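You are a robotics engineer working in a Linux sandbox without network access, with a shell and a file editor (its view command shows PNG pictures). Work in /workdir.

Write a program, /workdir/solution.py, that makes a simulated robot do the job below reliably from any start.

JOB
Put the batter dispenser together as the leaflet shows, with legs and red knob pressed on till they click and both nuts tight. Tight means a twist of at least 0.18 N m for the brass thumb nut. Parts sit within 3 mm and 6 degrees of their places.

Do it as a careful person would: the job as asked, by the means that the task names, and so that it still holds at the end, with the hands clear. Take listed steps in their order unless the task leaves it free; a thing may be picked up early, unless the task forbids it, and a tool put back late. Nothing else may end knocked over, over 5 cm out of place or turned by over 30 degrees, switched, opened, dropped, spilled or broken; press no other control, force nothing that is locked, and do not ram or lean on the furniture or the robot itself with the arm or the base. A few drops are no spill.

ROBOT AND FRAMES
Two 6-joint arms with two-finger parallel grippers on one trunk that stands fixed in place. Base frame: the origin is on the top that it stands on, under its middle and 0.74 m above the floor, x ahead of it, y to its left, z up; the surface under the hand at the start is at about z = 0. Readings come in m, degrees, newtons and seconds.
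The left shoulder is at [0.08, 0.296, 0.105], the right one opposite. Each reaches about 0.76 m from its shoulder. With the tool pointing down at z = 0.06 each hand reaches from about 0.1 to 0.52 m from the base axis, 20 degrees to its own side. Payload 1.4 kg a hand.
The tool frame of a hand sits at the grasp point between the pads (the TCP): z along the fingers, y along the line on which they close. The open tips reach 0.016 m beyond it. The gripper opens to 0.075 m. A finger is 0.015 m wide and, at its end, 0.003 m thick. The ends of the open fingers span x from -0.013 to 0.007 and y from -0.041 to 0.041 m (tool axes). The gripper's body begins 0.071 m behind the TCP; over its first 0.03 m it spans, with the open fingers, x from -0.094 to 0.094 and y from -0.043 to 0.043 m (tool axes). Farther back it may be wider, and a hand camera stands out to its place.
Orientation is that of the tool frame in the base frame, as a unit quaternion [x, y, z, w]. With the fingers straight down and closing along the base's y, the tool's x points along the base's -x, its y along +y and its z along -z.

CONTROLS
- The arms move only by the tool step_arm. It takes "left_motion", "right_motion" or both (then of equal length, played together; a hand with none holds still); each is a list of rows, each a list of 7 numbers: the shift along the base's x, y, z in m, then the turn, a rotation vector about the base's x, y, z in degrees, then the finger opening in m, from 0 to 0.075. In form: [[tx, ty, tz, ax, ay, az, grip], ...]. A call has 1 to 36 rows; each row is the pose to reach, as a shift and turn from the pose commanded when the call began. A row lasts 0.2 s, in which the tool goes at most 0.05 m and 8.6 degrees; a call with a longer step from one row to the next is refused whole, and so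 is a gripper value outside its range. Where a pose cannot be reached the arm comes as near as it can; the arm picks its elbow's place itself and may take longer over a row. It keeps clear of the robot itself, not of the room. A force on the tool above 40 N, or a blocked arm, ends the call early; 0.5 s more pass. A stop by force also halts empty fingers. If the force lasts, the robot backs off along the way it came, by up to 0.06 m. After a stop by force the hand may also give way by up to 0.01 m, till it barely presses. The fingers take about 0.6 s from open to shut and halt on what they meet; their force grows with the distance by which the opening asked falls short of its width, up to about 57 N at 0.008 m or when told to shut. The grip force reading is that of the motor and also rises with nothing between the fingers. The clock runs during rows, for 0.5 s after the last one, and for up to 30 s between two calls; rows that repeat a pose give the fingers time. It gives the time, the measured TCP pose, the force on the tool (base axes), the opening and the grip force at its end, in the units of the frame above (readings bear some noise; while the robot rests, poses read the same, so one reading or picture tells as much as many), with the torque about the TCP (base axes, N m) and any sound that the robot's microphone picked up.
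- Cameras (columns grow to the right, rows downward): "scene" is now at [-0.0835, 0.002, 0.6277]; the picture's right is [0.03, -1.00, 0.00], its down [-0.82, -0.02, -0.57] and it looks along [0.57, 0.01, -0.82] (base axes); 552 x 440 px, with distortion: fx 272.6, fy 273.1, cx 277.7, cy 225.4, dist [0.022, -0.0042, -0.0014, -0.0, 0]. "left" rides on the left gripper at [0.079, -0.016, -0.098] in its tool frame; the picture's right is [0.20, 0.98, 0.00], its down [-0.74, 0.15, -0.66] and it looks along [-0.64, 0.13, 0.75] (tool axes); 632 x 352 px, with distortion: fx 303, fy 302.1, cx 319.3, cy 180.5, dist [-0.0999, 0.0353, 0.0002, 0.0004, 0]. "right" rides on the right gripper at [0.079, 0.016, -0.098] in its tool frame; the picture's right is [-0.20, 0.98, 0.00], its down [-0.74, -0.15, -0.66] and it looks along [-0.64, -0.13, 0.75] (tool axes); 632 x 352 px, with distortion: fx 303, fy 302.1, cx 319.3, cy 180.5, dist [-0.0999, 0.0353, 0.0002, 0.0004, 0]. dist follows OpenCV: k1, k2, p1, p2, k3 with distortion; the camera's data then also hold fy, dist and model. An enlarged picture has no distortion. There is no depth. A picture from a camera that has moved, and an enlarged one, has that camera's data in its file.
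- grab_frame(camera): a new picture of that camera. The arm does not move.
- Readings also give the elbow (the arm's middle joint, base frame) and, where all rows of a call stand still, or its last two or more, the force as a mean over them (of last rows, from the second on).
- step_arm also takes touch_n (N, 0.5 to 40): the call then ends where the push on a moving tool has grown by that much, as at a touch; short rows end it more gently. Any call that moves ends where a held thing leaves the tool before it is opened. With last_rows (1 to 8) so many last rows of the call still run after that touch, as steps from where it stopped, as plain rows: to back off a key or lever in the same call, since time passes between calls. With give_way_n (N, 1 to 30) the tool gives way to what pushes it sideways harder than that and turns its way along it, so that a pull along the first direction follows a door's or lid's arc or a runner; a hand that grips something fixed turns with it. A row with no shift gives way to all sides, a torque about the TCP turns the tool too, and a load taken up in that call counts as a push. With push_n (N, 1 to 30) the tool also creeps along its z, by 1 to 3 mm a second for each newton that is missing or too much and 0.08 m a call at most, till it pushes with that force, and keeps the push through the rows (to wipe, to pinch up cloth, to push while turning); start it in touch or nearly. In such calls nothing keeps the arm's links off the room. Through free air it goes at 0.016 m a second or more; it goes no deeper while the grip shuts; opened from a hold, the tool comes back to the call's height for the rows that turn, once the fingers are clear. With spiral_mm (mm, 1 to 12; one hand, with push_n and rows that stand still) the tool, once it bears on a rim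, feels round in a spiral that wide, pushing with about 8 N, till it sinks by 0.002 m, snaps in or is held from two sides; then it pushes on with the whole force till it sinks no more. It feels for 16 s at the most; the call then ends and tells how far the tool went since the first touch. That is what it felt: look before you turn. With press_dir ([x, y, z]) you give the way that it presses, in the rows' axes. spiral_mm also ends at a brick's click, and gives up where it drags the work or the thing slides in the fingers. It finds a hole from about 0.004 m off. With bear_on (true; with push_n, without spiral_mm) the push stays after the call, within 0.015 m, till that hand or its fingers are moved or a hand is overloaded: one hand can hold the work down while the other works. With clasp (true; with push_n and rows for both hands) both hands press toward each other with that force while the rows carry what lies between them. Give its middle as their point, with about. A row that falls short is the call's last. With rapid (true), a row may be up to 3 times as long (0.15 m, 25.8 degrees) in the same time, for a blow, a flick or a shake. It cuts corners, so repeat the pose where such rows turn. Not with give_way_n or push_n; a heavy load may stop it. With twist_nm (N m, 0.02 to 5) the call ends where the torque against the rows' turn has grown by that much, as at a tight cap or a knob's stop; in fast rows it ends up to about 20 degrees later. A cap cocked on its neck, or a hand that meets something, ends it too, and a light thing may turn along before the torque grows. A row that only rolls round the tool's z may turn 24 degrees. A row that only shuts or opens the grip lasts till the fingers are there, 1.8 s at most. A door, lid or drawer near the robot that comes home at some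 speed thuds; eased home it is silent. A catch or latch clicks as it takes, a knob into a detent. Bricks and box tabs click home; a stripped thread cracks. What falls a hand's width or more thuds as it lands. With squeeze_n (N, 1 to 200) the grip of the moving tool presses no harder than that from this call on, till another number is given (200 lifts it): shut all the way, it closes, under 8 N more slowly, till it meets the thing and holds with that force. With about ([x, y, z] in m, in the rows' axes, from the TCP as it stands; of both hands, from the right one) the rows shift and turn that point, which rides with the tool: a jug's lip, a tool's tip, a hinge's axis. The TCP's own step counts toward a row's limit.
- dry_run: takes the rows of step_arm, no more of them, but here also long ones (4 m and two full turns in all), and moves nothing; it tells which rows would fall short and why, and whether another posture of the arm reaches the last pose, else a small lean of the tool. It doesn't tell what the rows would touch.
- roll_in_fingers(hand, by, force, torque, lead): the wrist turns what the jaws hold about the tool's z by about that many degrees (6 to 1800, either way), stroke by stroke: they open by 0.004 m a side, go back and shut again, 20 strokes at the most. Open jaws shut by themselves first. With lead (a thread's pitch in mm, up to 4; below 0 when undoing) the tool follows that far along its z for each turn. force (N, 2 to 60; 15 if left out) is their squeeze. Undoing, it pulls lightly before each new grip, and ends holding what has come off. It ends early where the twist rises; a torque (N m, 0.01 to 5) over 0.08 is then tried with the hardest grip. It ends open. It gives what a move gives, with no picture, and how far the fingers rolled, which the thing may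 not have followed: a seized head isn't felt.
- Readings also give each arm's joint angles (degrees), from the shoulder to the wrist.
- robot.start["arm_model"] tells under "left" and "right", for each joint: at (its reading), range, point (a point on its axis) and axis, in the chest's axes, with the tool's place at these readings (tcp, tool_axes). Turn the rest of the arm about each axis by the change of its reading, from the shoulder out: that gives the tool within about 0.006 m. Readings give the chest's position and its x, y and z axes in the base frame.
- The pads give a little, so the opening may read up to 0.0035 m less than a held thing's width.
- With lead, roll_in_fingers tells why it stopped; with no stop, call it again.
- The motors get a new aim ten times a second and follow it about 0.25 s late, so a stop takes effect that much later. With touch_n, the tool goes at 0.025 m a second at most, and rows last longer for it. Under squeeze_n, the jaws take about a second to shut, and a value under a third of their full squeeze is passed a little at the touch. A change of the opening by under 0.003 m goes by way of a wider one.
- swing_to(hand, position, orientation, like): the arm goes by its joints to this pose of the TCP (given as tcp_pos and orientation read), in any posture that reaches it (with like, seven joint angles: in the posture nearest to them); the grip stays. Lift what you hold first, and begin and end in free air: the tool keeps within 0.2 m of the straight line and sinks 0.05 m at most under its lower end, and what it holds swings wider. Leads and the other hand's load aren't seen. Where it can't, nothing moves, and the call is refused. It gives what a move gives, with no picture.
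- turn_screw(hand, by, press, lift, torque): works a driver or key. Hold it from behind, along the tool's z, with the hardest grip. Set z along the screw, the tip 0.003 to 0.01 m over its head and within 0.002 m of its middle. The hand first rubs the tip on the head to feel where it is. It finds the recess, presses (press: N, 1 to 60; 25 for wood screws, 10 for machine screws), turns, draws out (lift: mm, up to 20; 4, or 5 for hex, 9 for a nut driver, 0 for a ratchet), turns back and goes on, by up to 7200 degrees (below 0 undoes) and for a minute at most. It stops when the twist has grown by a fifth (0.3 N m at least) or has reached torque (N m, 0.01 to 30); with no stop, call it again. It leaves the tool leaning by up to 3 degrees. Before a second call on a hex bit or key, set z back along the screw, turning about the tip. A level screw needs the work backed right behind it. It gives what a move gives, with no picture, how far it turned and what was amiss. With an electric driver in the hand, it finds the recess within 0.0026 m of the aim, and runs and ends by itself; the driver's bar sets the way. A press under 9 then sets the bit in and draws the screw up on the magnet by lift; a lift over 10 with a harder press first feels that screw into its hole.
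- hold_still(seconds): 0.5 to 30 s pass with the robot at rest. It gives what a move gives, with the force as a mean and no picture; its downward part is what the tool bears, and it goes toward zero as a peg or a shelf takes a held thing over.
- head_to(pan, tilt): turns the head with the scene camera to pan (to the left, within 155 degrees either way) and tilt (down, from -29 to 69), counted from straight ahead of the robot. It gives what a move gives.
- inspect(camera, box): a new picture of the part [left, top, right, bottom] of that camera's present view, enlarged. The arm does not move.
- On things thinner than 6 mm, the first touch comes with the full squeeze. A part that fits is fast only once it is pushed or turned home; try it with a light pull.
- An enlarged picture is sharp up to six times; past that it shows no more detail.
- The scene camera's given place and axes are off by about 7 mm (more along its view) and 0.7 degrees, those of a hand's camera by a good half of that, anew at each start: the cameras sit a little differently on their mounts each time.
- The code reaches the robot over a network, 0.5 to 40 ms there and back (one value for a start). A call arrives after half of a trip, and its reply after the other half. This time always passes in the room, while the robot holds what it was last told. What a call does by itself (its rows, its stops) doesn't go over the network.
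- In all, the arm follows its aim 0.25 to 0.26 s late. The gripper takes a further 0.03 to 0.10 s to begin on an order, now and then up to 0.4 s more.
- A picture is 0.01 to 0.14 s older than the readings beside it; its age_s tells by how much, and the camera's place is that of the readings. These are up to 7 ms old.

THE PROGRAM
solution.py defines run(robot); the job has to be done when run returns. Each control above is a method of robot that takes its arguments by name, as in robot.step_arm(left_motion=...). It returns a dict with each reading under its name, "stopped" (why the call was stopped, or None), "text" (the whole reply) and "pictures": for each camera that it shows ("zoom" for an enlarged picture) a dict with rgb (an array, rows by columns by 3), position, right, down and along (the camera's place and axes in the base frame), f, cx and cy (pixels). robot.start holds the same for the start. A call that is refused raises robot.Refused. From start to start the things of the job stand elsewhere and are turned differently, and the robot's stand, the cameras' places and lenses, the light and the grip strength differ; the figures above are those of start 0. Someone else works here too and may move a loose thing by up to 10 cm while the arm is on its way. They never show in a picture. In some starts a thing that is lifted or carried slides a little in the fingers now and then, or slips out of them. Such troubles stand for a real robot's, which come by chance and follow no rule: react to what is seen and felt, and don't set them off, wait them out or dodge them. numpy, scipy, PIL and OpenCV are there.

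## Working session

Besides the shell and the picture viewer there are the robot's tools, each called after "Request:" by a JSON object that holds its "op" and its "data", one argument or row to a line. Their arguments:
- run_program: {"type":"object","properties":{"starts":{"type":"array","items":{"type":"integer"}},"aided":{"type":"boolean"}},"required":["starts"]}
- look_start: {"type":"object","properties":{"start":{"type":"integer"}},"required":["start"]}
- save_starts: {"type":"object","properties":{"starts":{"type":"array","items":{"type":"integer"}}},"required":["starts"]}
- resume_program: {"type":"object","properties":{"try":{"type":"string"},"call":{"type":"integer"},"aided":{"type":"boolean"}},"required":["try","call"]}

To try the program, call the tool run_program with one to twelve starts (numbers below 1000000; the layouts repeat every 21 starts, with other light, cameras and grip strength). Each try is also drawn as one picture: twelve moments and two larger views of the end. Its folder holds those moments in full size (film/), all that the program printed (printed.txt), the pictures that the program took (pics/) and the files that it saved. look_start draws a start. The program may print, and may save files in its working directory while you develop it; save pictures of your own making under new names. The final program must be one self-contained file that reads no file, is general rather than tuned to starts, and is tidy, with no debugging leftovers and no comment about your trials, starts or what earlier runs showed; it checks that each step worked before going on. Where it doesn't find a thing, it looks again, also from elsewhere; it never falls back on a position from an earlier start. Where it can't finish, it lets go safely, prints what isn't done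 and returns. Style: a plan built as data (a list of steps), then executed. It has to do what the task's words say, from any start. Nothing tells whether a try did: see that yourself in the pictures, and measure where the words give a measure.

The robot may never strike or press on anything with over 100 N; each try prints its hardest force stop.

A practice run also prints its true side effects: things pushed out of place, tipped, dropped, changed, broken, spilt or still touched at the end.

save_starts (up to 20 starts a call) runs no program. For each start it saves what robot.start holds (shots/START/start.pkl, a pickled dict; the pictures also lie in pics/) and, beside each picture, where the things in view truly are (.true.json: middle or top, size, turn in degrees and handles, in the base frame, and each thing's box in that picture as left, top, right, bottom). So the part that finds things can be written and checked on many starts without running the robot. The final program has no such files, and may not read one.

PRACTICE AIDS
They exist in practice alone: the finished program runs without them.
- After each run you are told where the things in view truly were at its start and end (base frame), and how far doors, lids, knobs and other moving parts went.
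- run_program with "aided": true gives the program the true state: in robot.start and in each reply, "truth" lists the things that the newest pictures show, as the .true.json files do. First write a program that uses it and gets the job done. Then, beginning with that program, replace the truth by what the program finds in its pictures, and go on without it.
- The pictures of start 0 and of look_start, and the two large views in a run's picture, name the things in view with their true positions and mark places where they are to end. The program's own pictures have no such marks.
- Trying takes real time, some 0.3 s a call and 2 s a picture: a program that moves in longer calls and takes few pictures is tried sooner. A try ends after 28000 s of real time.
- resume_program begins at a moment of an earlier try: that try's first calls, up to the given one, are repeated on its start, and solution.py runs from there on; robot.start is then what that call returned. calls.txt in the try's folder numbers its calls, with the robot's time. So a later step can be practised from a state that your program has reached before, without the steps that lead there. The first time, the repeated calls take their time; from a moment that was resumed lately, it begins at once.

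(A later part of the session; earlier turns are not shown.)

```bash
cd /workdir && ls src dev tools && wc -l src/*.py && cat build.py && cat src/10_geometry.py src/20_shapes.py
```

```text
dev:
__pycache__
ba.py
core.py
e1.py
err1.py
err2.py
feas.py
fitbase.py
fitfinger.py
fitparts.py
hook.py
k.py
t1.py
tsurvey.py
u.py
vis.py
x.py

src:
10_geometry.py
20_shapes.py
30_vision.py
40_robot.py
50_table.py
60_grasps.py
70_survey.py
75_calibrate.py

tools:
mont.py
ov.py
sh.py
  179 src/10_geometry.py
  240 src/20_shapes.py
  164 src/30_vision.py
  207 src/40_robot.py
  129 src/50_table.py
   81 src/60_grasps.py
  178 src/70_survey.py
   70 src/75_calibrate.py
 1248 total
import glob,sys
core=''.join(open(f).read() for f in sorted(glob.glob('/workdir/src/*.py'))).rstrip()+'\n'
open('/workdir/dev/core.py','w').write(core)
if sys.argv[1:]==['final']: open('/workdir/solution.py','w').write(core)
elif len(sys.argv)>1:
    head="import sys; sys.path.insert(0,'/workdir/dev')\nimport core\nfrom core import *\n"
    open('/workdir/solution.py','w').write(head+''.join('\n\n'+open('/workdir/dev/'+a+'.py').read() for a in sys.argv[1:]))
"""Puts the batter dispenser together as its leaflet shows.

Parts are found with the scene camera and measured by fitting the edges of their shapes to the
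pictures. Each arm learns its own pose error from views of the dispenser's base. Every move is
checked against a model of the table, and every step is checked by sight before the next begins.
Lengths are in metres and angles in degrees; only the shapes are written in millimetres.
"""
import copy
from collections import namedtuple
from functools import lru_cache

import cv2
import numpy as np
from scipy.sparse.csgraph import dijkstra
from scipy.spatial import ConvexHull
from scipy.spatial.transform import Rotation

MM = 1e-3
UP = np.array([0.0, 0.0, 1.0])
norm = np.linalg.norm


class Setback(Exception):
    """A step did not work out; it may be tried again."""


# ---------------------------------------------------------------- geometry

def rx(a):
    c, s = np.cos(np.radians(a)), np.sin(np.radians(a))
    return np.array([[1, 0, 0], [0, c, -s], [0, s, c]])


def ry(a):
    c, s = np.cos(np.radians(a)), np.sin(np.radians(a))
    return np.array([[c, 0, s], [0, 1, 0], [-s, 0, c]])


def rz(a):
    c, s = np.cos(np.radians(a)), np.sin(np.radians(a))
    return np.array([[c, -s, 0], [s, c, 0], [0, 0, 1]])


def pose(p=(0, 0, 0), R=np.eye(3)):
    T = np.eye(4)
    T[:3, :3], T[:3, 3] = R, p
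    return T


def inv(T):
    return pose(-T[:3, :3].T @ T[:3, 3], T[:3, :3].T)


def apply(T, points):
    return np.asarray(points) @ T[:3, :3].T + T[:3, 3]


def unit(v):
    v = np.asarray(v, float)
    return v / (norm(v, axis=-1, keepdims=True) + 1e-12)


def wrap(a):
    return (a + 180) % 360 - 180


def heading(v):
    return np.degrees(np.arctan2(v[1], v[0]))


def lean(T):
    return np.degrees(np.arccos(np.clip(T[2, 2], -1, 1)))


def raised(T, height):
    return pose(UP * height) @ T


def twist(x):
    """Pose from a shift and a rotation vector in radians."""
    return pose(x[:3], Rotation.from_rotvec(x[3:]).as_matrix())


def untwist(T):
    return np.r_[T[:3, 3], Rotation.from_matrix(T[:3, :3]).as_rotvec()]


def between(A, B):
    """Shift and turn, along the base's axes, that lead from pose A to pose B."""
    turn = Rotation.from_matrix(B[:3, :3] @ A[:3, :3].T).as_rotvec(degrees=True)
    return np.r_[B[:3, 3] - A[:3, 3], turn]


def shifted(A, d):
    return pose(A[:3, 3] + d[:3], Rotation.from_rotvec(d[3:], degrees=True).as_matrix() @ A[:3, :3])


def line(A, B, step=0.02, turn=6.0):
    d = between(A, B)
    n = int(max(norm(d[:3]) / step, norm(d[3:]) / turn)) + 1
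    return [shifted(A, d * k / n) for k in range(1, n + 1)]


def about(point, R):
    """Rotation R about a point."""
    return pose(point - R @ point, R)


def align(a, b):
    """Smallest rotation that takes direction a to direction b."""
    axis = np.cross(unit(a), unit(b))
    return Rotation.from_rotvec(unit(axis) * np.arctan2(norm(axis), unit(a) @ unit(b))).as_matrix()


def adjoint(T):
    """Carries a small twist from frame T into the frame that T is given in."""
    R = T[:3, :3]
    return np.block([[R, np.cross(T[:3, 3], R.T).T], [np.zeros((3, 3)), R]])


def doubt(mm, degrees, pivot=(0, 0, 0)):
    """Covariance of a pose that may be off by a shift and by a turn about a pivot."""
    A = adjoint(pose(pivot))
    return A @ np.diag(np.r_[np.ones(3) * mm * MM, np.radians(np.ones(3) * degrees)] ** 2) @ A.T


# ---------------------------------------------------------------- kinematics
# Joints: swivel, shoulder, elbow, wrist pitch, wrist yaw, roll; side is 1 for left, -1 for right.

JOINT_LOW = np.array([-135, -70, 25, -88, -88, -118])
JOINT_HIGH = np.array([135, 110, 172, 88, 88, 118])
WRIST_TO_TCP = np.array([0.044, 0, 0.1663])


def shoulder(side):
    return np.array([0.06, 0.3 * side, 0.105])


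def chain(side, q):
    """Frames of the upper arm, forearm, wrist and tool."""
    upper = pose(shoulder(side), rz(q[0])) @ pose([0.02, 0, 0], ry(q[1]))
    fore = upper @ pose([0, 0, 0.264], ry(q[2]))
    wrist = fore @ pose([-0.06, 0, 0.245], ry(q[3]))
    R = rx(q[4]) @ rz(q[5])
    return upper, fore, wrist, wrist @ pose(R @ WRIST_TO_TCP + [0, 0, 0.074], R)


def joints(side, T):
    """Joint angles for a tool pose; NaN where it is out of reach."""
    w = T[:3, 3] - T[:3, :3] @ WRIST_TO_TCP - shoulder(side)
    swivel = heading(w)
    M = rz(-swivel) @ T[:3, :3]
    pitch = np.arctan2(M[0, 2], M[2, 2]) % (2 * np.pi)
    r, z = np.hypot(w[0], w[1]) - 0.02 - 0.074 * np.sin(pitch), w[2] - 0.074 * np.cos(pitch)
    fore = np.hypot(0.06, 0.245)
    c = (r * r + z * z - 0.264 ** 2 - fore ** 2) / (2 * 0.264 * fore)
    if abs(c) > 1:
        return np.full(6, np.nan)
    bend = np.arccos(c)
    a = np.arctan2(r, z) - np.arctan2(fore * np.sin(bend), 0.264 + fore * c)
    b = bend + np.arctan2(0.06, 0.245)
    rest = [a, b, pitch - a - b, -np.arcsin(np.clip(M[1, 2], -1, 1)), np.arctan2(M[1, 0], M[1, 1])]
    return np.r_[swivel, np.degrees(rest)]


def slack(q):
    """Degrees left to the nearest joint limit; a wrist near the swivel axis counts as one."""
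    if np.isnan(q[0]):
        return -99.0
    a, b, c = np.radians(np.cumsum(q[1:4]))
    out = 0.02 + 0.264 * np.sin(a) + 0.245 * np.sin(b) - 0.06 * np.cos(b) + 0.074 * np.sin(c)
    return min((q - JOINT_LOW).min(), (JOINT_HIGH - q).min(), (out - 0.04) * 250)


def tool_pose(point, azimuth, tilt, pad=(0, 0, 0)):
    """Tool tilted from straight down toward an azimuth, jaws level, with its spot `pad` at `point`."""
    return pose(point, rz(azimuth) @ ry(180 - tilt)) @ pose(-np.asarray(pad, float))


# ---------------------------------------------------------------- solids

Edges = namedtuple("Edges", "point along outward weight dark")


def joined(pieces):
    return Edges(*map(np.concatenate, zip(*pieces)))


class Solid:
    """A body with edges to look for (unless its weight is 0), that hides things and takes up room."""

    def __init__(self, frame, centre, radius, dark=False, weight=1.0, crease=0.6):
        self.frame, self.centre, self.radius = frame, centre, radius
        self.dark, self.weight, self.crease = dark, weight, crease

    def moved(self, T):
        other = copy.copy(self)
        other.frame, other.centre = T @ self.frame, apply(T, self.centre)
        return other

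    def edges(self, eye, step):
        e = joined(self.own_edges(apply(inv(self.frame), eye), step))
        R = self.frame[:3, :3].T
        return apply(self.frame, e.point), e.along @ R, e.outward @ R, e.weight * self.weight, e.dark * self.dark

    def hides(self, points, eye):
        ray = unit(points - eye)
        near = norm(np.cross(self.centre - eye, ray), axis=1) < self.radius
        if near.any():
            back = inv(self.frame)
            near[near] = self.own_hides(apply(back, points[near]), apply(back, eye))
        return near

    def distance(self, points):
        return self.own_distance(apply(inv(self.frame), points))


class Turned(Solid):
    """Solid of revolution; its profile of (r, z) runs out along the bottom, up, and in along the top."""

    def __init__(self, profile, at=(0, 0), **looks):
        self.p = np.array(profile, float) * MM
        self.d = np.roll(self.p, -1, 0) - self.p
        self.n = unit(np.c_[self.d[:, 1], -self.d[:, 0]])
        middle = (self.p[:, 1].min() + self.p[:, 1].max()) / 2
        frame = pose([at[0] * MM, at[1] * MM, 0])
        super().__init__(frame, frame[:3, 3] + UP * middle, norm(self.p - [0, middle], axis=1).max(), **looks)

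    def own_edges(self, eye, step):
        for i, (r, z) in enumerate(self.p):
            a, b = self.n[i - 1], self.n[i]
            if r > 0:
                t = np.linspace(0, 2 * np.pi, max(16, int(2 * np.pi * r / step)), endpoint=False)
                u = np.c_[np.cos(t), np.sin(t), 0 * t]
                P, before, after = u * r + UP * z, u * a[0] + UP * a[1], u * b[0] + UP * b[1]
                faces = ((eye - P) * before).sum(1) > 0, ((eye - P) * after).sum(1) > 0
                convex, rim = a[0] * b[1] > a[1] * b[0], faces[0] != faces[1]
                crease = (a @ b < 0.8) * self.crease * (1 if convex else 0.5)
                weight = np.where(rim, convex, faces[0] * crease) * min(1, 2 * np.pi * r / step / len(t))
                yield P, np.cross(UP, u), unit(before + after), weight, rim
            if b[0] > 0.05 and r + self.d[i, 0] / 2 > 0:
                c = (b[0] * r - b[1] * (eye[2] - z)) / (b[0] * np.hypot(eye[0], eye[1]) + 1e-12)
                n = int(norm(self.d[i]) / step) + 1
                k, one = (np.arange(n)[:, None] + 0.5) / n, np.ones((n, 1))
                for t in np.arctan2(eye[1], eye[0]) + np.array([1, -1]) * np.arccos(c) if abs(c) < 1 else ():
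                    u = np.array([np.cos(t), np.sin(t), 0])
                    d = u * self.d[i, 0] + UP * self.d[i, 1]
                    yield u * r + UP * z + k * d, one * unit(d), one * (u * b[0] + UP * b[1]), one[:, 0], one[:, 0]

    def own_hides(self, P, eye):
        d, hit = eye - P, np.zeros(len(P), bool)
        with np.errstate(all="ignore"):
            for (r0, z0), (dr, dz) in zip(self.p, self.d):
                if dz == 0:
                    t = (z0 - P[:, 2]) / d[:, 2]
                    r = norm(P[:, :2] + t[:, None] * d[:, :2], axis=1)
                    hit |= (t > 0) & (t < 1) & (abs(r - r0 - dr / 2) < abs(dr) / 2)
                elif r0 + dr / 2 > 0:
                    m, n = r0 + dr / dz * (P[:, 2] - z0), dr / dz * d[:, 2]
                    a, b = (d[:, :2] ** 2).sum(1) - n * n, (P[:, :2] * d[:, :2]).sum(1) - m * n
                    root = np.sqrt(b * b - a * ((P[:, :2] ** 2).sum(1) - m * m))
                    for t in ((root - b) / a, (-root - b) / a):
                        hit |= (t > 0) & (t < 1) & (abs(P[:, 2] + t * d[:, 2] - z0 - dz / 2) < abs(dz) / 2)
        return hit

    def own_distance(self, P):
        w = np.c_[np.hypot(P[:, 0], P[:, 1]), P[:, 2]][:, None] - self.p
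        t = np.clip((w * self.d).sum(2) / (self.d ** 2).sum(1), 0, 1)
        crossed = ((w[..., 1] < 0) != (w[..., 1] < self.d[:, 1])) & ((w * self.n).sum(2) * self.d[:, 1] < 0)
        return norm(w - t[..., None] * self.d, axis=2).min(1) * np.where(crossed.sum(1) % 2, -1, 1)


class Hull(Solid):
    """Convex solid round the given corners."""

    def __init__(self, corners, **looks):
        V = np.array(corners, float) * MM
        hull = ConvexHull(V)
        N = hull.equations[:, :3]
        self.planes = np.unique(hull.equations.round(6), axis=0)
        self.lines = [(*V[np.delete(hull.simplices[i], k)], N[i], N[j]) for i in range(len(N))
                      for k, j in enumerate(hull.neighbors[i]) if j > i and N[i] @ N[j] < 0.9999]
        super().__init__(pose(), V.mean(0), norm(V - V.mean(0), axis=1).max(), **looks)

    def own_edges(self, eye, step):
        A, B, a, b = map(np.array, zip(*self.lines))
        faces = ((eye - A) * a).sum(1) > 0, ((eye - A) * b).sum(1) > 0
        rim = faces[0] != faces[1]
        weight = np.where(rim, 1, faces[0] * ((a * b).sum(1) < 0.8) * self.crease)
        n = (norm(B - A, axis=1) / step).astype(int) + 1
        i = np.repeat(np.arange(len(n)), n)
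        k = (np.arange(len(i)) - (np.cumsum(n) - n)[i] + 0.5) / n[i]
        yield A[i] + k[:, None] * (B - A)[i], unit(B - A)[i], unit(a + b)[i], weight[i], rim[i]

    def own_hides(self, P, eye):
        d = (eye - P) @ self.planes[:, :3].T
        d[abs(d) < 1e-12] = 1e-12
        t = -(P @ self.planes[:, :3].T + self.planes[:, 3]) / d
        return np.where(d < 0, t, 0).max(1).clip(0) < np.where(d > 0, t, 1).min(1).clip(None, 1)

    def own_distance(self, P):
        return (P @ self.planes[:, :3].T + self.planes[:, 3]).max(1)


class Balls(Solid):
    """A rough body made of balls, given as rows of x, y, z and radius in metres."""

    def __init__(self, rows):
        self.at, self.r = rows[:, :3], rows[:, 3]
        centre = self.at.mean(0)
        super().__init__(pose(), centre, (norm(self.at - centre, axis=1) + self.r).max(), weight=0)

    def own_hides(self, P, eye):
        c = self.at - eye
        t = np.clip(unit(P - eye) @ c.T, 0, norm(P - eye, axis=1)[:, None])
        return ((c * c).sum(1) - 2 * t * (unit(P - eye) @ c.T) + t * t < self.r ** 2).any(1)

    def own_distance(self, P):
        squares = (P * P).sum(1)[:, None] - 2 * P @ self.at.T + (self.at ** 2).sum(1)
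        return (np.sqrt(squares.clip(0)) - self.r).min(1)


def box(xs, ys, zs, **looks):
    return Hull([(x, y, z) for x in xs for y in ys for z in zs], **looks)


def tube(inner, outer, low, high, **more):
    return Turned([(inner, low), (outer, low), (outer, high), (inner, high)], **more)


def bore(radius, z, **more):
    """The mouth of a hole in a level face."""
    return tube(radius, radius + 0.01, z - 0.01, z + 0.01, **more)


def moved(solids, T):
    return [s.moved(T) for s in solids]


# ---------------------------------------------------------------- the parts (millimetres, z up)

SOCKETS = [70 * rz(a)[:2, 0] for a in (90, 205, 335)]
STUDS = [(0, 61), (0, -61)]
BLOCK_HOLES = (-72, -24, 24, 72)
PLATE = [(70.5 * np.sign(rz(q + 45)[0, 0]) + 15.1 * rz(q + a)[0, 0],
          66.5 * np.sign(rz(q + 45)[1, 0]) + 15.1 * rz(q + a)[1, 0] + 10)
         for q in (0, 90, 180, 270) for a in range(0, 91, 15)]

SHAPES = {
    "base": [Hull([(x, y, z) for x, y in PLATE for z in (0.9, 9.7)]),
             tube(28.5, 31.3, 9.7, 14, dark=True, crease=0)]
    + [Turned([(4.1, 9.7), (10.1, 9.7), (10.1, 24), (5.1, 24), (4.1, 22)], at=s) for s in SOCKETS],
    "cup": [Turned([(0, 0.6), (27, 0.6), (27, 35.4), (23.8, 35.4), (23.8, 3), (0, 3)])],
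    "leg": [Turned([(0, 0), (2.3, 0), (3.9, 3.7), (3.9, 12), (5.9, 12), (5.9, 117.6), (3.9, 117.6),
                    (3.9, 126.3), (2.3, 130), (0, 130)], crease=0.3)],
    "ring": [tube(53.2, 61.8, 0.6, 11.3, dark=True), box((62, 75.8), (-15.8, 15.8), (0.6, 11.5), dark=True)]
    + [tube(4.6, 10.2, 0.4, 11.7, at=s, dark=True) for s in SOCKETS]
    + [Hull([(x, s * y, z) for x in (62, 75.8)
             for y, z in ((10.2, 11.5), (15.8, 11.5), (15.8, 28), (13, 28), (10.2, 24.5))], dark=True)
       for s in (1, -1)],
    "funnel": [Turned([(7, 3), (10.5, 3), (10.5, 18), (51.2, 60), (51.2, 74), (59, 74), (59, 75.4), (51.2, 75.4),
                       (51.2, 115), (50, 115), (50, 60.5), (7, 18.5)], crease=0.4),
               box((51, 80), (-8, 8), (82, 98), weight=0.5),
               Hull([(x, s * y, z) for x in (80, 147) for s in (1, -1)
                     for y, z in ((6.5, 78.6), (9.2, 81.6), (9.2, 99.4), (6.5, 102.4))], dark=True, crease=0)]
    + [box((-9.9, 9.9), (np.sign(y) * 51, np.sign(y) * 71), (110.8, 115)) for _, y in STUDS]
    + [Turned([(0, 115), (2.9, 115), (2.9, 135), (1.4, 137.5), (0, 137.5)], at=s, weight=1.5) for s in STUDS],
    "plunger": [Turned([(0, 0), (3, 0), (4.9, 4), (4.9, 18), (9.9, 18), (9.9, 28), (4.95, 33.3), (4.95, 137.6),
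                        (3, 137.6), (3, 145.8), (1.3, 148), (0, 148)], crease=0.3)],
    "bar": [box((-71, 71), (-9.9, 9.9), (0.1, 9.9), dark=True), bore(5.4, 9.9)]
    + [bore(3.4, 9.9, at=(y, 0)) for _, y in STUDS],
    "nut": [tube(3.4, 12.8, 0.3, 13)],
    "knob": [Turned([(0, 0), (8.6, 0), (12.7, 3), (14.8, 8), (15, 13), (14.8, 18), (12.9, 22), (8.2, 25), (0, 25)],
                    crease=0)],
    "block": [box((-100, 100), (-28, 28), (0, 22))],
    "rest": [Turned([(54, 0), (64, 0), (64, 3), (58, 3), (58, 74), (54, 74)])],
    "leaflet": [Hull([(x, y + d, z) for x in (-210, 210) for y, z in ((-96, 1), (52, 265)) for d in (0, 2)]),
                Hull([(x, y, z) for x in (-200, 200) for y, z in ((-85, 0), (96, 0), (58, 250))], weight=0)],
}


def fingers(opening):
    """Both fingers in the tool frame, each a slim tip on a thick root."""
    solids = []
    for side in (1, -1):
        tip, waist, root = ([(x, side * (opening / MM / 2 + y), z) for x, y, z in section] for section in (
            ((6.3, 0, 14.3), (-4.4, 0, 14.2), (6.8, 2.7, 15.2), (-3, 2.7, 14.2)),
            ((6.5, 0, -12.8), (-27.3, 0, -12.8), (6.8, 7.7, -12.8), (-20, 6, -12.8)),
            ((6.9, 0, -58), (-65.6, 0, -58), (6.8, 26.6, -58), (-50, 20, -58))))
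        solids += [Hull(tip + waist, dark=True, crease=0), Hull(waist + root, dark=True, crease=0)]
    return solids


def ball_row(first, last, count):
    return np.linspace(first, last, count) * MM


# Balls that fill the robot's links, each in the frame of its link; the finger's y counts from its pad.
FINGER_BALLS = np.vstack([ball_row((5, 1.6, 13.8, 1.8), (3, 3.8, -13, 4), 6),
                          ball_row((-3, 1.6, 13.4, 1.8), (-23, 3.3, -13, 3.5), 7),
                          ball_row((-4, 2.5, 2, 2.5), (-10, 3.5, -13, 3.5), 3),
                          ball_row((1, 6, -22, 6.5), (-5, 13, -54, 13), 4),
                          ball_row((-14, 5.5, -22, 5.5), (-29, 12, -54, 12), 4),
                          ball_row((-29, 5, -22, 5), (-54, 11, -54, 11), 4),
                          ball_row((-72, 11, -64, 13), (-84, 11, -68, 12), 2)])
HAND_BALLS = np.vstack([ball_row((-76, y, -84, 20), (-12, y, -84, 20), 4) for y in (-26, 0, 26)]
                       + [ball_row((-44, 0, -112, 31), (-44, 0, -170, 31), 3)])
CAMERA_BALLS = np.vstack([ball_row((79, -16, -98, 13), (88, -18, -109, 14), 2),
                          ball_row((66, -14, -116, 10), (0, -5, -138, 10), 5)])
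LINK_BALLS = (ball_row((0, 0, 60, 45), (0, 0, 264, 55), 5),
              ball_row((-55, 0, 40, 50), (-60, 0, 245, 42), 6),
              np.vstack([ball_row((0, 0, 30, 40), (-45, 0, 60, 36), 2), ball_row((-78, 0, 74, 44), (-78, 0, 74, 44), 1)]))
FEET = [tube(0, 50, 0, 60, at=(-5, 0), weight=0)] \
    + [tube(0, 48, 0, 140, at=(60, y), weight=0) for y in (300, -300)] \
    + [box((10, 92), (y - 102, y + 102), (0, 6), weight=0) for y in (300, -300)]
MAST = Hull([(x + dx, y, z) for x, z in ((0, 60), (-170, 620)) for dx in (-22, 22) for y in (-22, 22)], weight=0)
WALL = box((730, 800), (-1000, 1000), (0, 1000), weight=0)
```

```bash
cd /workdir && cat src/30_vision.py src/40_robot.py
```

```text
# ---------------------------------------------------------------- fitting shapes to pictures

FAINT_EDGE = 0.012
Sight = namedtuple("Sight", "T score info")


def camera_pose(picture):
    u, _, vt = np.linalg.svd(np.array([picture["right"], picture["down"], picture["along"]]).T)
    return pose(picture["position"], u @ vt)


class View:
    """A picture without distortion, taken from camera pose T."""

    def __init__(self, picture, T):
        self.rgb, self.T, self.f = picture["rgb"], T, picture["f"]
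        self.centre = np.array([picture["cx"], picture["cy"]])
        self.size = np.array(self.rgb.shape[1::-1])
        light = np.log(cv2.GaussianBlur(self.rgb.astype(np.float32), (0, 0), 0.9) + 25)
        r, g, b = cv2.split(cv2.GaussianBlur(light, (0, 0), 0.8))
        planes = np.dstack([light @ np.float32([0.3, 0.5, 0.2]), 1.5 * (r - b), 1.5 * (r + b - 2 * g)])
        self.gx, self.gy = cv2.Sobel(planes, -1, 1, 0, scale=1 / 8), cv2.Sobel(planes, -1, 0, 1, scale=1 / 8)
        self.field = None

    def pixel(self, P):
        """Pixel of points given in the camera's frame."""
        return P[..., :2] / P[..., 2:] * self.f + self.centre

    def outline(self, solids, T, blockers=(), gap=5):
        """Edge points, in their own frame, that solids at pose T show in this view."""
        eye = apply(inv(T), self.T[:3, 3])
        step = max(gap * min(norm(eye - s.centre) for s in solids) / self.f, 0.4 * MM)
        e = joined([s.edges(eye, step) for s in solids if s.weight])
        P = apply(inv(self.T) @ T, e.point)
        uv = self.pixel(P)
        seen = (e.weight > 0) & (P[:, 2] > 0.02) & (uv > 3).all(1) & (uv < self.size - 4).all(1)
        lifted = e.point + 0.2 * MM * e.outward
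        for s in solids:
            seen[seen] = ~s.hides(lifted[seen], eye)
        lifted = apply(T, lifted)
        for s in blockers:
            seen[seen] = ~s.hides(lifted[seen], self.T[:3, 3])
        return Edges(*(a[seen] for a in e))

    def project(self, e, T):
        """Pixels of edge points, their outward normals, and how a twist of T moves them along those."""
        C = inv(self.T) @ T
        P = apply(C, e.point)
        uv = self.pixel(P)
        t = unit(self.pixel(apply(C, e.point + 1e-4 * e.along)) - uv)
        n = np.c_[t[:, 1], -t[:, 0]]
        n[((self.pixel(apply(C, e.point + 1e-4 * e.outward)) - uv) * n).sum(1) < 0] *= -1
        g = np.c_[n, -(n * P[:, :2]).sum(1) / P[:, 2]] * self.f / P[:, 2:] @ C[:3, :3]
        return uv, n, np.c_[g, np.cross(e.point, g)]

    def match(self, uv, n, dark, reach):
        """Offset along each normal to the likeliest edge, and how clear that edge is (0 to 1)."""
        k = np.arange(-reach - 1, reach + 1.01, 0.5)
        at = (uv[:, None] + k[:, None] * n[:, None]).astype(np.float32)
        gx, gy = (cv2.remap(g, at[..., 0], at[..., 1], cv2.INTER_LINEAR) for g in (self.gx, self.gy))
        across, along = gx * n[:, None, :1] + gy * n[:, None, 1:], gy * n[:, None, :1] - gx * n[:, None, 1:]
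        a, b = (across ** 2).sum(2), (along ** 2).sum(2)
        clear = np.clip((a - 3 * b) / (a + b + FAINT_EDGE ** 2), 0, 1)
        clear[dark[:, None] * across[..., 0] < 0] *= 0.1
        m = np.sqrt(a)
        peak = (m[:, 1:-1] >= m[:, :-2]) & (m[:, 1:-1] > m[:, 2:])
        merit = peak * (clear * m ** 0.35 * np.exp(-0.5 * (k / reach) ** 2))[:, 1:-1]
        i, j = np.arange(len(uv)), merit.argmax(1) + 1
        left, middle, right = m[i, j - 1], m[i, j], m[i, j + 1]
        fine = np.clip(0.25 * (left - right) / (left - 2 * middle + right - 1e-9), -0.25, 0.25)
        return k[j] + fine, clear[i, j] * (merit.max(1) > 0)

    def slide(self, e, T, reach, count):
        """The best places for an outline that slides over the picture, as (merit, pose)."""
        if self.field is None:
            xx, yy, xy = (self.gx ** 2).sum(2), (self.gy ** 2).sum(2), (self.gx * self.gy).sum(2)
            total = xx + yy + (1.5 * FAINT_EDGE) ** 2
            field = np.dstack([(xx - yy) / total, 2 * xy / total, self.gx[..., 0] / total ** 0.5,
                               self.gy[..., 0] / total ** 0.5])
            self.field = cv2.GaussianBlur(field, (0, 0), 1.5)[::2, ::2]
        uv, n, _ = self.project(e, T)
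        c = apply(inv(self.T) @ T, e.point.mean(0))
        r = int(reach * self.f / c[2] / 2) + 1
        field = cv2.copyMakeBorder(self.field, r, r + 1, r, r + 1, cv2.BORDER_CONSTANT)
        wanted = np.c_[n[:, 0] ** 2 - n[:, 1] ** 2, 2 * n[:, 0] * n[:, 1], n * e.dark[:, None]]
        wanted *= (e.weight / (1 + 0.5 * e.dark) / e.weight.sum())[:, None]
        merit = np.zeros((2 * r + 1, 2 * r + 1), np.float32)
        for (u, v), w in zip(np.round(uv / 2).astype(int), wanted.astype(np.float32)):
            merit += field[v:v + 2 * r + 1, u:u + 2 * r + 1] @ w
        peaks = np.argwhere(merit >= cv2.dilate(merit, np.ones((7, 7), np.uint8)))
        for v, u in sorted(peaks, key=lambda p: -merit[p[0], p[1]])[:count]:
            to = c + np.array([u - r, v - r, 0]) * 2 * c[2] / self.f
            yield merit[v, u], self.T @ pose(R=align(c, to)) @ inv(self.T) @ T

    def refine(self, solids, T, guess, cover, blockers=(), reaches=(6, 4, 3, 2, 2), gap=5):
        """Pulls the pose T onto the picture's edges, held by the prior (guess, cover)."""
        prior = np.linalg.inv(cover)
        for reach in reaches:
            e = self.outline(solids, T, blockers, gap)
            if len(e.point) < 12:
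                return Sight(guess, 0.0, np.zeros((6, 6)))
            uv, n, J = self.project(e, T)
            d, clear = self.match(uv, n, e.dark, reach)
            x, off = np.zeros(6), untwist(inv(guess) @ T)
            for scale in (reach, reach / 2, reach / 4, reach / 4):
                w = clear * e.weight / (1 + ((d - J @ x) / scale) ** 2) ** 2 / (4 * max(scale, 0.7) ** 2)
                info = J.T @ (J * w[:, None])
                x = np.linalg.solve(info + prior, J.T @ (w * d) - prior @ off)
            T = T @ twist(x)
        slop = max(1.0, 0.2 * MM * self.f / norm(apply(T, e.point.mean(0)) - self.T[:3, 3]))
        return Sight(T, np.average(clear * np.exp(-0.5 * ((d - J @ x) / slop) ** 2), weights=e.weight), info)

    def shrunk(self, factor):
        rgb = cv2.resize(self.rgb, None, fx=1 / factor, fy=1 / factor, interpolation=cv2.INTER_AREA)
        cx, cy = (self.centre + 0.5) / factor - 0.5
        return View({"rgb": rgb, "f": self.f / factor, "cx": cx, "cy": cy}, self.T)

    def locate(self, solids, guesses, cover, reach, blockers=(), tries=3):
        """Finds solids up to `reach` beside one of the guessed poses, first in a coarse picture."""
        nothing = Sight(guesses[0], 0.0, np.zeros((6, 6)))
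        uv = self.project(self.outline(solids, guesses[0], blockers), guesses[0])[0]
        if len(uv) < 12:
            return nothing
        coarse, places = self.shrunk(np.clip(round(norm(uv - uv.mean(0), axis=1).max() / 70), 1, 3)), []
        for T in guesses:
            e = coarse.outline(solids, T, blockers, gap=3)
            if len(e.point) >= 12:
                places += [(merit, start, T) for merit, start in coarse.slide(e, T, reach, tries)]
        places.sort(key=lambda p: -p[0])
        rough = [(coarse.refine(solids, start, T, cover, blockers, (5, 3, 2), 3), T) for _, start, T in places[:tries]]
        rough.sort(key=lambda p: -p[0].score)
        sights = [self.refine(solids, start.T, T, cover, blockers) for start, T in rough[:2]]
        return max(sights, key=lambda s: s.score, default=nothing)

    def floor(self, T, height=0.0):
        """Pose T stood upright and slid along the line of sight to the given height."""
        eye, ray = self.T[:3, 3], T[:3, 3] - self.T[:3, 3]
        return pose(eye + ray * (height - eye[2]) / ray[2], rz(heading(T[:3, 0])))


def turned(T, angles):
    return [T @ pose(R=rz(a)) for a in angles]


def carried(cover, T):
    """A covariance given in frame T, as seen from the frame that T is given in."""
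    return adjoint(T) @ cover @ adjoint(T).T


def blurred(info, cover):
    """Information that is left once noise of the given covariance is added."""
    return info @ np.linalg.inv(np.eye(6) + cover @ info)


def fuse(guess, cover, sights):
    """The pose that agrees best with a prior and with several sights."""
    terms = [Sight(guess, 1.0, np.linalg.inv(cover))] + list(sights)
    T = guess
    for _ in range(4):
        pull = sum(s.info @ untwist(inv(s.T) @ T) for s in terms)
        T = T @ twist(-np.linalg.solve(sum(s.info for s in terms), pull))
    return T


# ---------------------------------------------------------------- the robot

OPEN = 0.075
ROW_SHIFT, ROW_TURN, ROWS_PER_CALL = 0.04, 8.0, 36


class Camera:
    """Takes enlarged pictures round a point."""

    def __init__(self, rig, name):
        self.rig, self.name = rig, name
        self.lens = rig.state["pictures"][name]
        self.size = np.array(self.lens["rgb"].shape[1::-1])

    def spot(self, point):
        """Pixel of a point in the full picture, and its depth."""
        c = apply(inv(self.pose()), point)
        depth = max(c[2], 0.01)
        ray = c[:2] / depth
        squared = min(ray @ ray, 1.5)
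        k1, k2 = self.lens.get("dist", (0, 0))[:2]
        centre = np.array([self.lens["cx"], self.lens["cy"]])
        return centre + ray * (1 + k1 * squared + k2 * squared ** 2) * self.lens["f"], depth

    def look(self, point, width):
        """A view that is at least `width` wide and high at the point."""
        uv, depth = self.spot(point)
        half = self.size / 2 * np.clip(width * self.lens["f"] / depth / self.size.min(), 1 / 6, 1)
        uv = np.clip(uv, half, self.size - half)
        frame = [int(round(v)) for v in np.r_[uv - half, uv + half]]
        picture = self.rig.call("inspect", camera=self.name, box=frame)["pictures"]["zoom"]
        self.note(camera_pose(picture))
        return View(picture, self.pose())


class Head(Camera):
    """The scene camera; `error` leads from its given pose to its true one."""

    def __init__(self, rig):
        super().__init__(rig, "scene")
        self.given, self.error, self.pan = camera_pose(self.lens), pose(), None

    def pose(self):
        return self.given @ self.error

    def note(self, given):
        self.given = given

    def turn(self, pan):
        """Turns the head and returns its whole view."""
        if pan != self.pan:
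            self.rig.call("head_to", pan=float(pan), tilt=56.0)
            self.pan = pan
        return super().look(apply(self.given, UP), 9)

    def look(self, point, width):
        uv, depth = self.spot(point)
        if min(*uv, *(self.size - uv)) < min(0.4 * width * self.lens["f"] / depth, 60):
            self.turn(35 * np.sign(point[1]) * (abs(point[1]) > 0.25))
        return super().look(point, width)


class Arm(Camera):
    """An arm with its hand camera. Its true pose is that of the read joint angles plus constant
    offsets, shifted as a whole; `error` holds these nine numbers, `local` what they miss just here."""

    def __init__(self, rig, name, side):
        super().__init__(rig, name)
        self.side, self.error, self.local = side, np.zeros(9), pose()
        self.read = self.aim = self.reading()
        self.given_mount = self.mount = inv(self.read) @ camera_pose(self.lens)
        self.opening, self.held, self.grip = OPEN, None, None
        self.records = []

    def value(self, name):
        return self.rig.state[f"{self.name}_{name}"]

    def reading(self):
        return pose(self.value("tcp_pos"), Rotation.from_quat(self.value("orientation")).as_matrix())

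    def note(self, given):
        self.read = given @ inv(self.given_mount)

    def q(self):
        return joints(self.side, self.read)

    def frames(self, q, error=None):
        error = self.error if error is None else error
        shift = self.local @ pose(error[6:])
        return [shift @ T for T in chain(self.side, q + error[:6])]

    def tool(self):
        return self.frames(self.q())[3]

    def pose(self):
        return self.tool() @ self.mount

    def solve(self, T):
        """Joint readings that bring the tool truly to pose T."""
        return joints(self.side, inv(self.local @ pose(self.error[6:])) @ T) - self.error[:6]

    def balls(self, q, opening):
        """Balls that fill the arm's links, and balls that fill the hand."""
        *links, tool = self.frames(q)
        finger = FINGER_BALLS + [0, opening / 2, 0, 0]
        hand = np.vstack([finger, finger * [1, -1, 1, 1], HAND_BALLS, CAMERA_BALLS * [1, self.side, 1, 1]])
        placed = [np.c_[apply(T, b[:, :3]), b[:, 3]] for T, b in zip(links + [tool], LINK_BALLS + (hand,))]
        return np.vstack(placed[:3]), placed[3]

    def blockers(self, camera):
        """What of this arm may hide things from a camera."""
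        links, hand = self.balls(self.q(), self.opening)
        body = hand[2 * len(FINGER_BALLS):]
        rough = [Balls(links[:len(LINK_BALLS[0])])] if camera is self else [Balls(links), Balls(body)]
        return rough + moved(fingers(self.value("gripper_width")), self.tool())

    def learn(self, sight, T):
        """Refits the error to all sights so far; this one is of something known to stand at T."""
        self.records.append((self.q(), inv(self.pose()) @ sight.T, T, sight.info))
        spread = np.r_[2, 2, 2, 4, 4, 4, 0.015, 0.015, 0.015]

        def misfit(error):
            return np.array([untwist(inv(T) @ self.frames(q, error)[3] @ self.mount @ seen)
                             for q, seen, T, _ in self.records])

        weights = np.array([blurred(info, doubt(0.5, 0.15)) for *_, info in self.records])
        for _ in range(3):
            off = misfit(self.error)
            J = np.dstack([(misfit(self.error + d) - off) * 1e3 for d in np.diag(spread * 1e-3)])
            w = weights / (1 + np.einsum("ni,nij,nj->n", off, weights, off) / 30)[:, None, None] ** 0.5
            normal = np.einsum("nia,nij,njb->ab", J, w, J) + np.eye(9)
            pull = np.einsum("nia,nij,nj->a", J, w, off) + self.error / spread
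            self.error = self.error - np.linalg.solve(normal, pull) * spread

    def send(self, poses, openings=None, **options):
        """Plays poses, given as the arm reads them, as rows; returns why it stopped, or None."""
        openings = [self.opening] * len(poses) if openings is None else openings
        for first in range(0, len(poses), ROWS_PER_CALL):
            part = list(zip(poses, openings))[first:first + ROWS_PER_CALL]
            rows = [[*map(float, between(self.aim, T)), float(opening)] for T, opening in part]
            reply = self.rig.call("step_arm", **{self.name + "_motion": rows}, **options)
            self.read, (self.aim, self.opening) = self.reading(), part[-1]
            short = [key for key in reply if key.startswith(self.name + " hand")]
            if reply["stopped"] or short:
                self.aim = self.read
                return reply["stopped"] or short[0]
        return None

    def follow(self, qs, speed=1.0, **options):
        """Goes through joint readings that lie close together, easing in and out."""
        qs = np.array([joints(self.side, self.aim), *qs])
        if np.isnan(qs).any():
            raise Setback(f"the {self.name} arm can't reach there")
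        poses = [chain(self.side, q)[3] for q in qs]
        steps = np.array([between(A, B) for A, B in zip(poses, poses[1:])])
        lengths = np.max([norm(steps[:, :3], axis=1) / ROW_SHIFT, norm(steps[:, 3:], axis=1) / ROW_TURN,
                          abs(np.diff(qs, axis=0)).max(1) / 12], axis=0)
        way = np.r_[0, np.cumsum(lengths + 1e-9)]
        count = int(way[-1] / speed) + 3
        pace = np.minimum(np.minimum(np.arange(1, count + 1), np.arange(count, 0, -1)) / 2.5, 1)
        marks = np.cumsum(pace) / pace.sum() * way[-1]
        rows = np.array([np.interp(marks, way, column) for column in qs.T]).T
        return self.send([chain(self.side, q)[3] for q in rows], **options)

    def glide(self, T, speed=0.4, **options):
        """Moves the tool along a straight line to its true pose T."""
        start = self.frames(joints(self.side, self.aim))[3]
        return self.follow([self.solve(P) for P in line(start, T, 0.01, 3)], speed, **options)

    def shift(self, T, speed=0.25, **options):
        """Like glide, but keeps the offset by which the soft arm now stands beside its aim."""
        aimed = self.frames(joints(self.side, self.aim))[3]
        return self.glide(shifted(aimed, between(self.tool(), T)), speed, **options)

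    def settle(self, T, within=0.5 * MM):
        """Corrects the aim until the tool has come to rest at T."""
        for _ in range(5):
            off = between(self.tool(), T)
            if norm(off[:3]) < within and norm(off[3:]) < 0.5:
                break
            self.send([shifted(self.aim, 0.9 * off)] * 3)

    def jaws(self, opening, **options):
        self.send([self.aim] * 2, [opening] * 2, **options)

    def rest(self, seconds=0.5):
        self.rig.call("hold_still", seconds=seconds)
        self.read = self.reading()


class Rig:
    """The robot and its latest readings."""

    def __init__(self, robot):
        self.robot, self.state = robot, dict(robot.start)
        self.head = Head(self)
        self.arms = [Arm(self, "left", 1), Arm(self, "right", -1)]

    def call(self, control, **arguments):
        reply = getattr(self.robot, control)(**arguments)
        self.state.update(reply)
        return reply

    def other(self, arm):
        return self.arms[arm is self.arms[0]]
```

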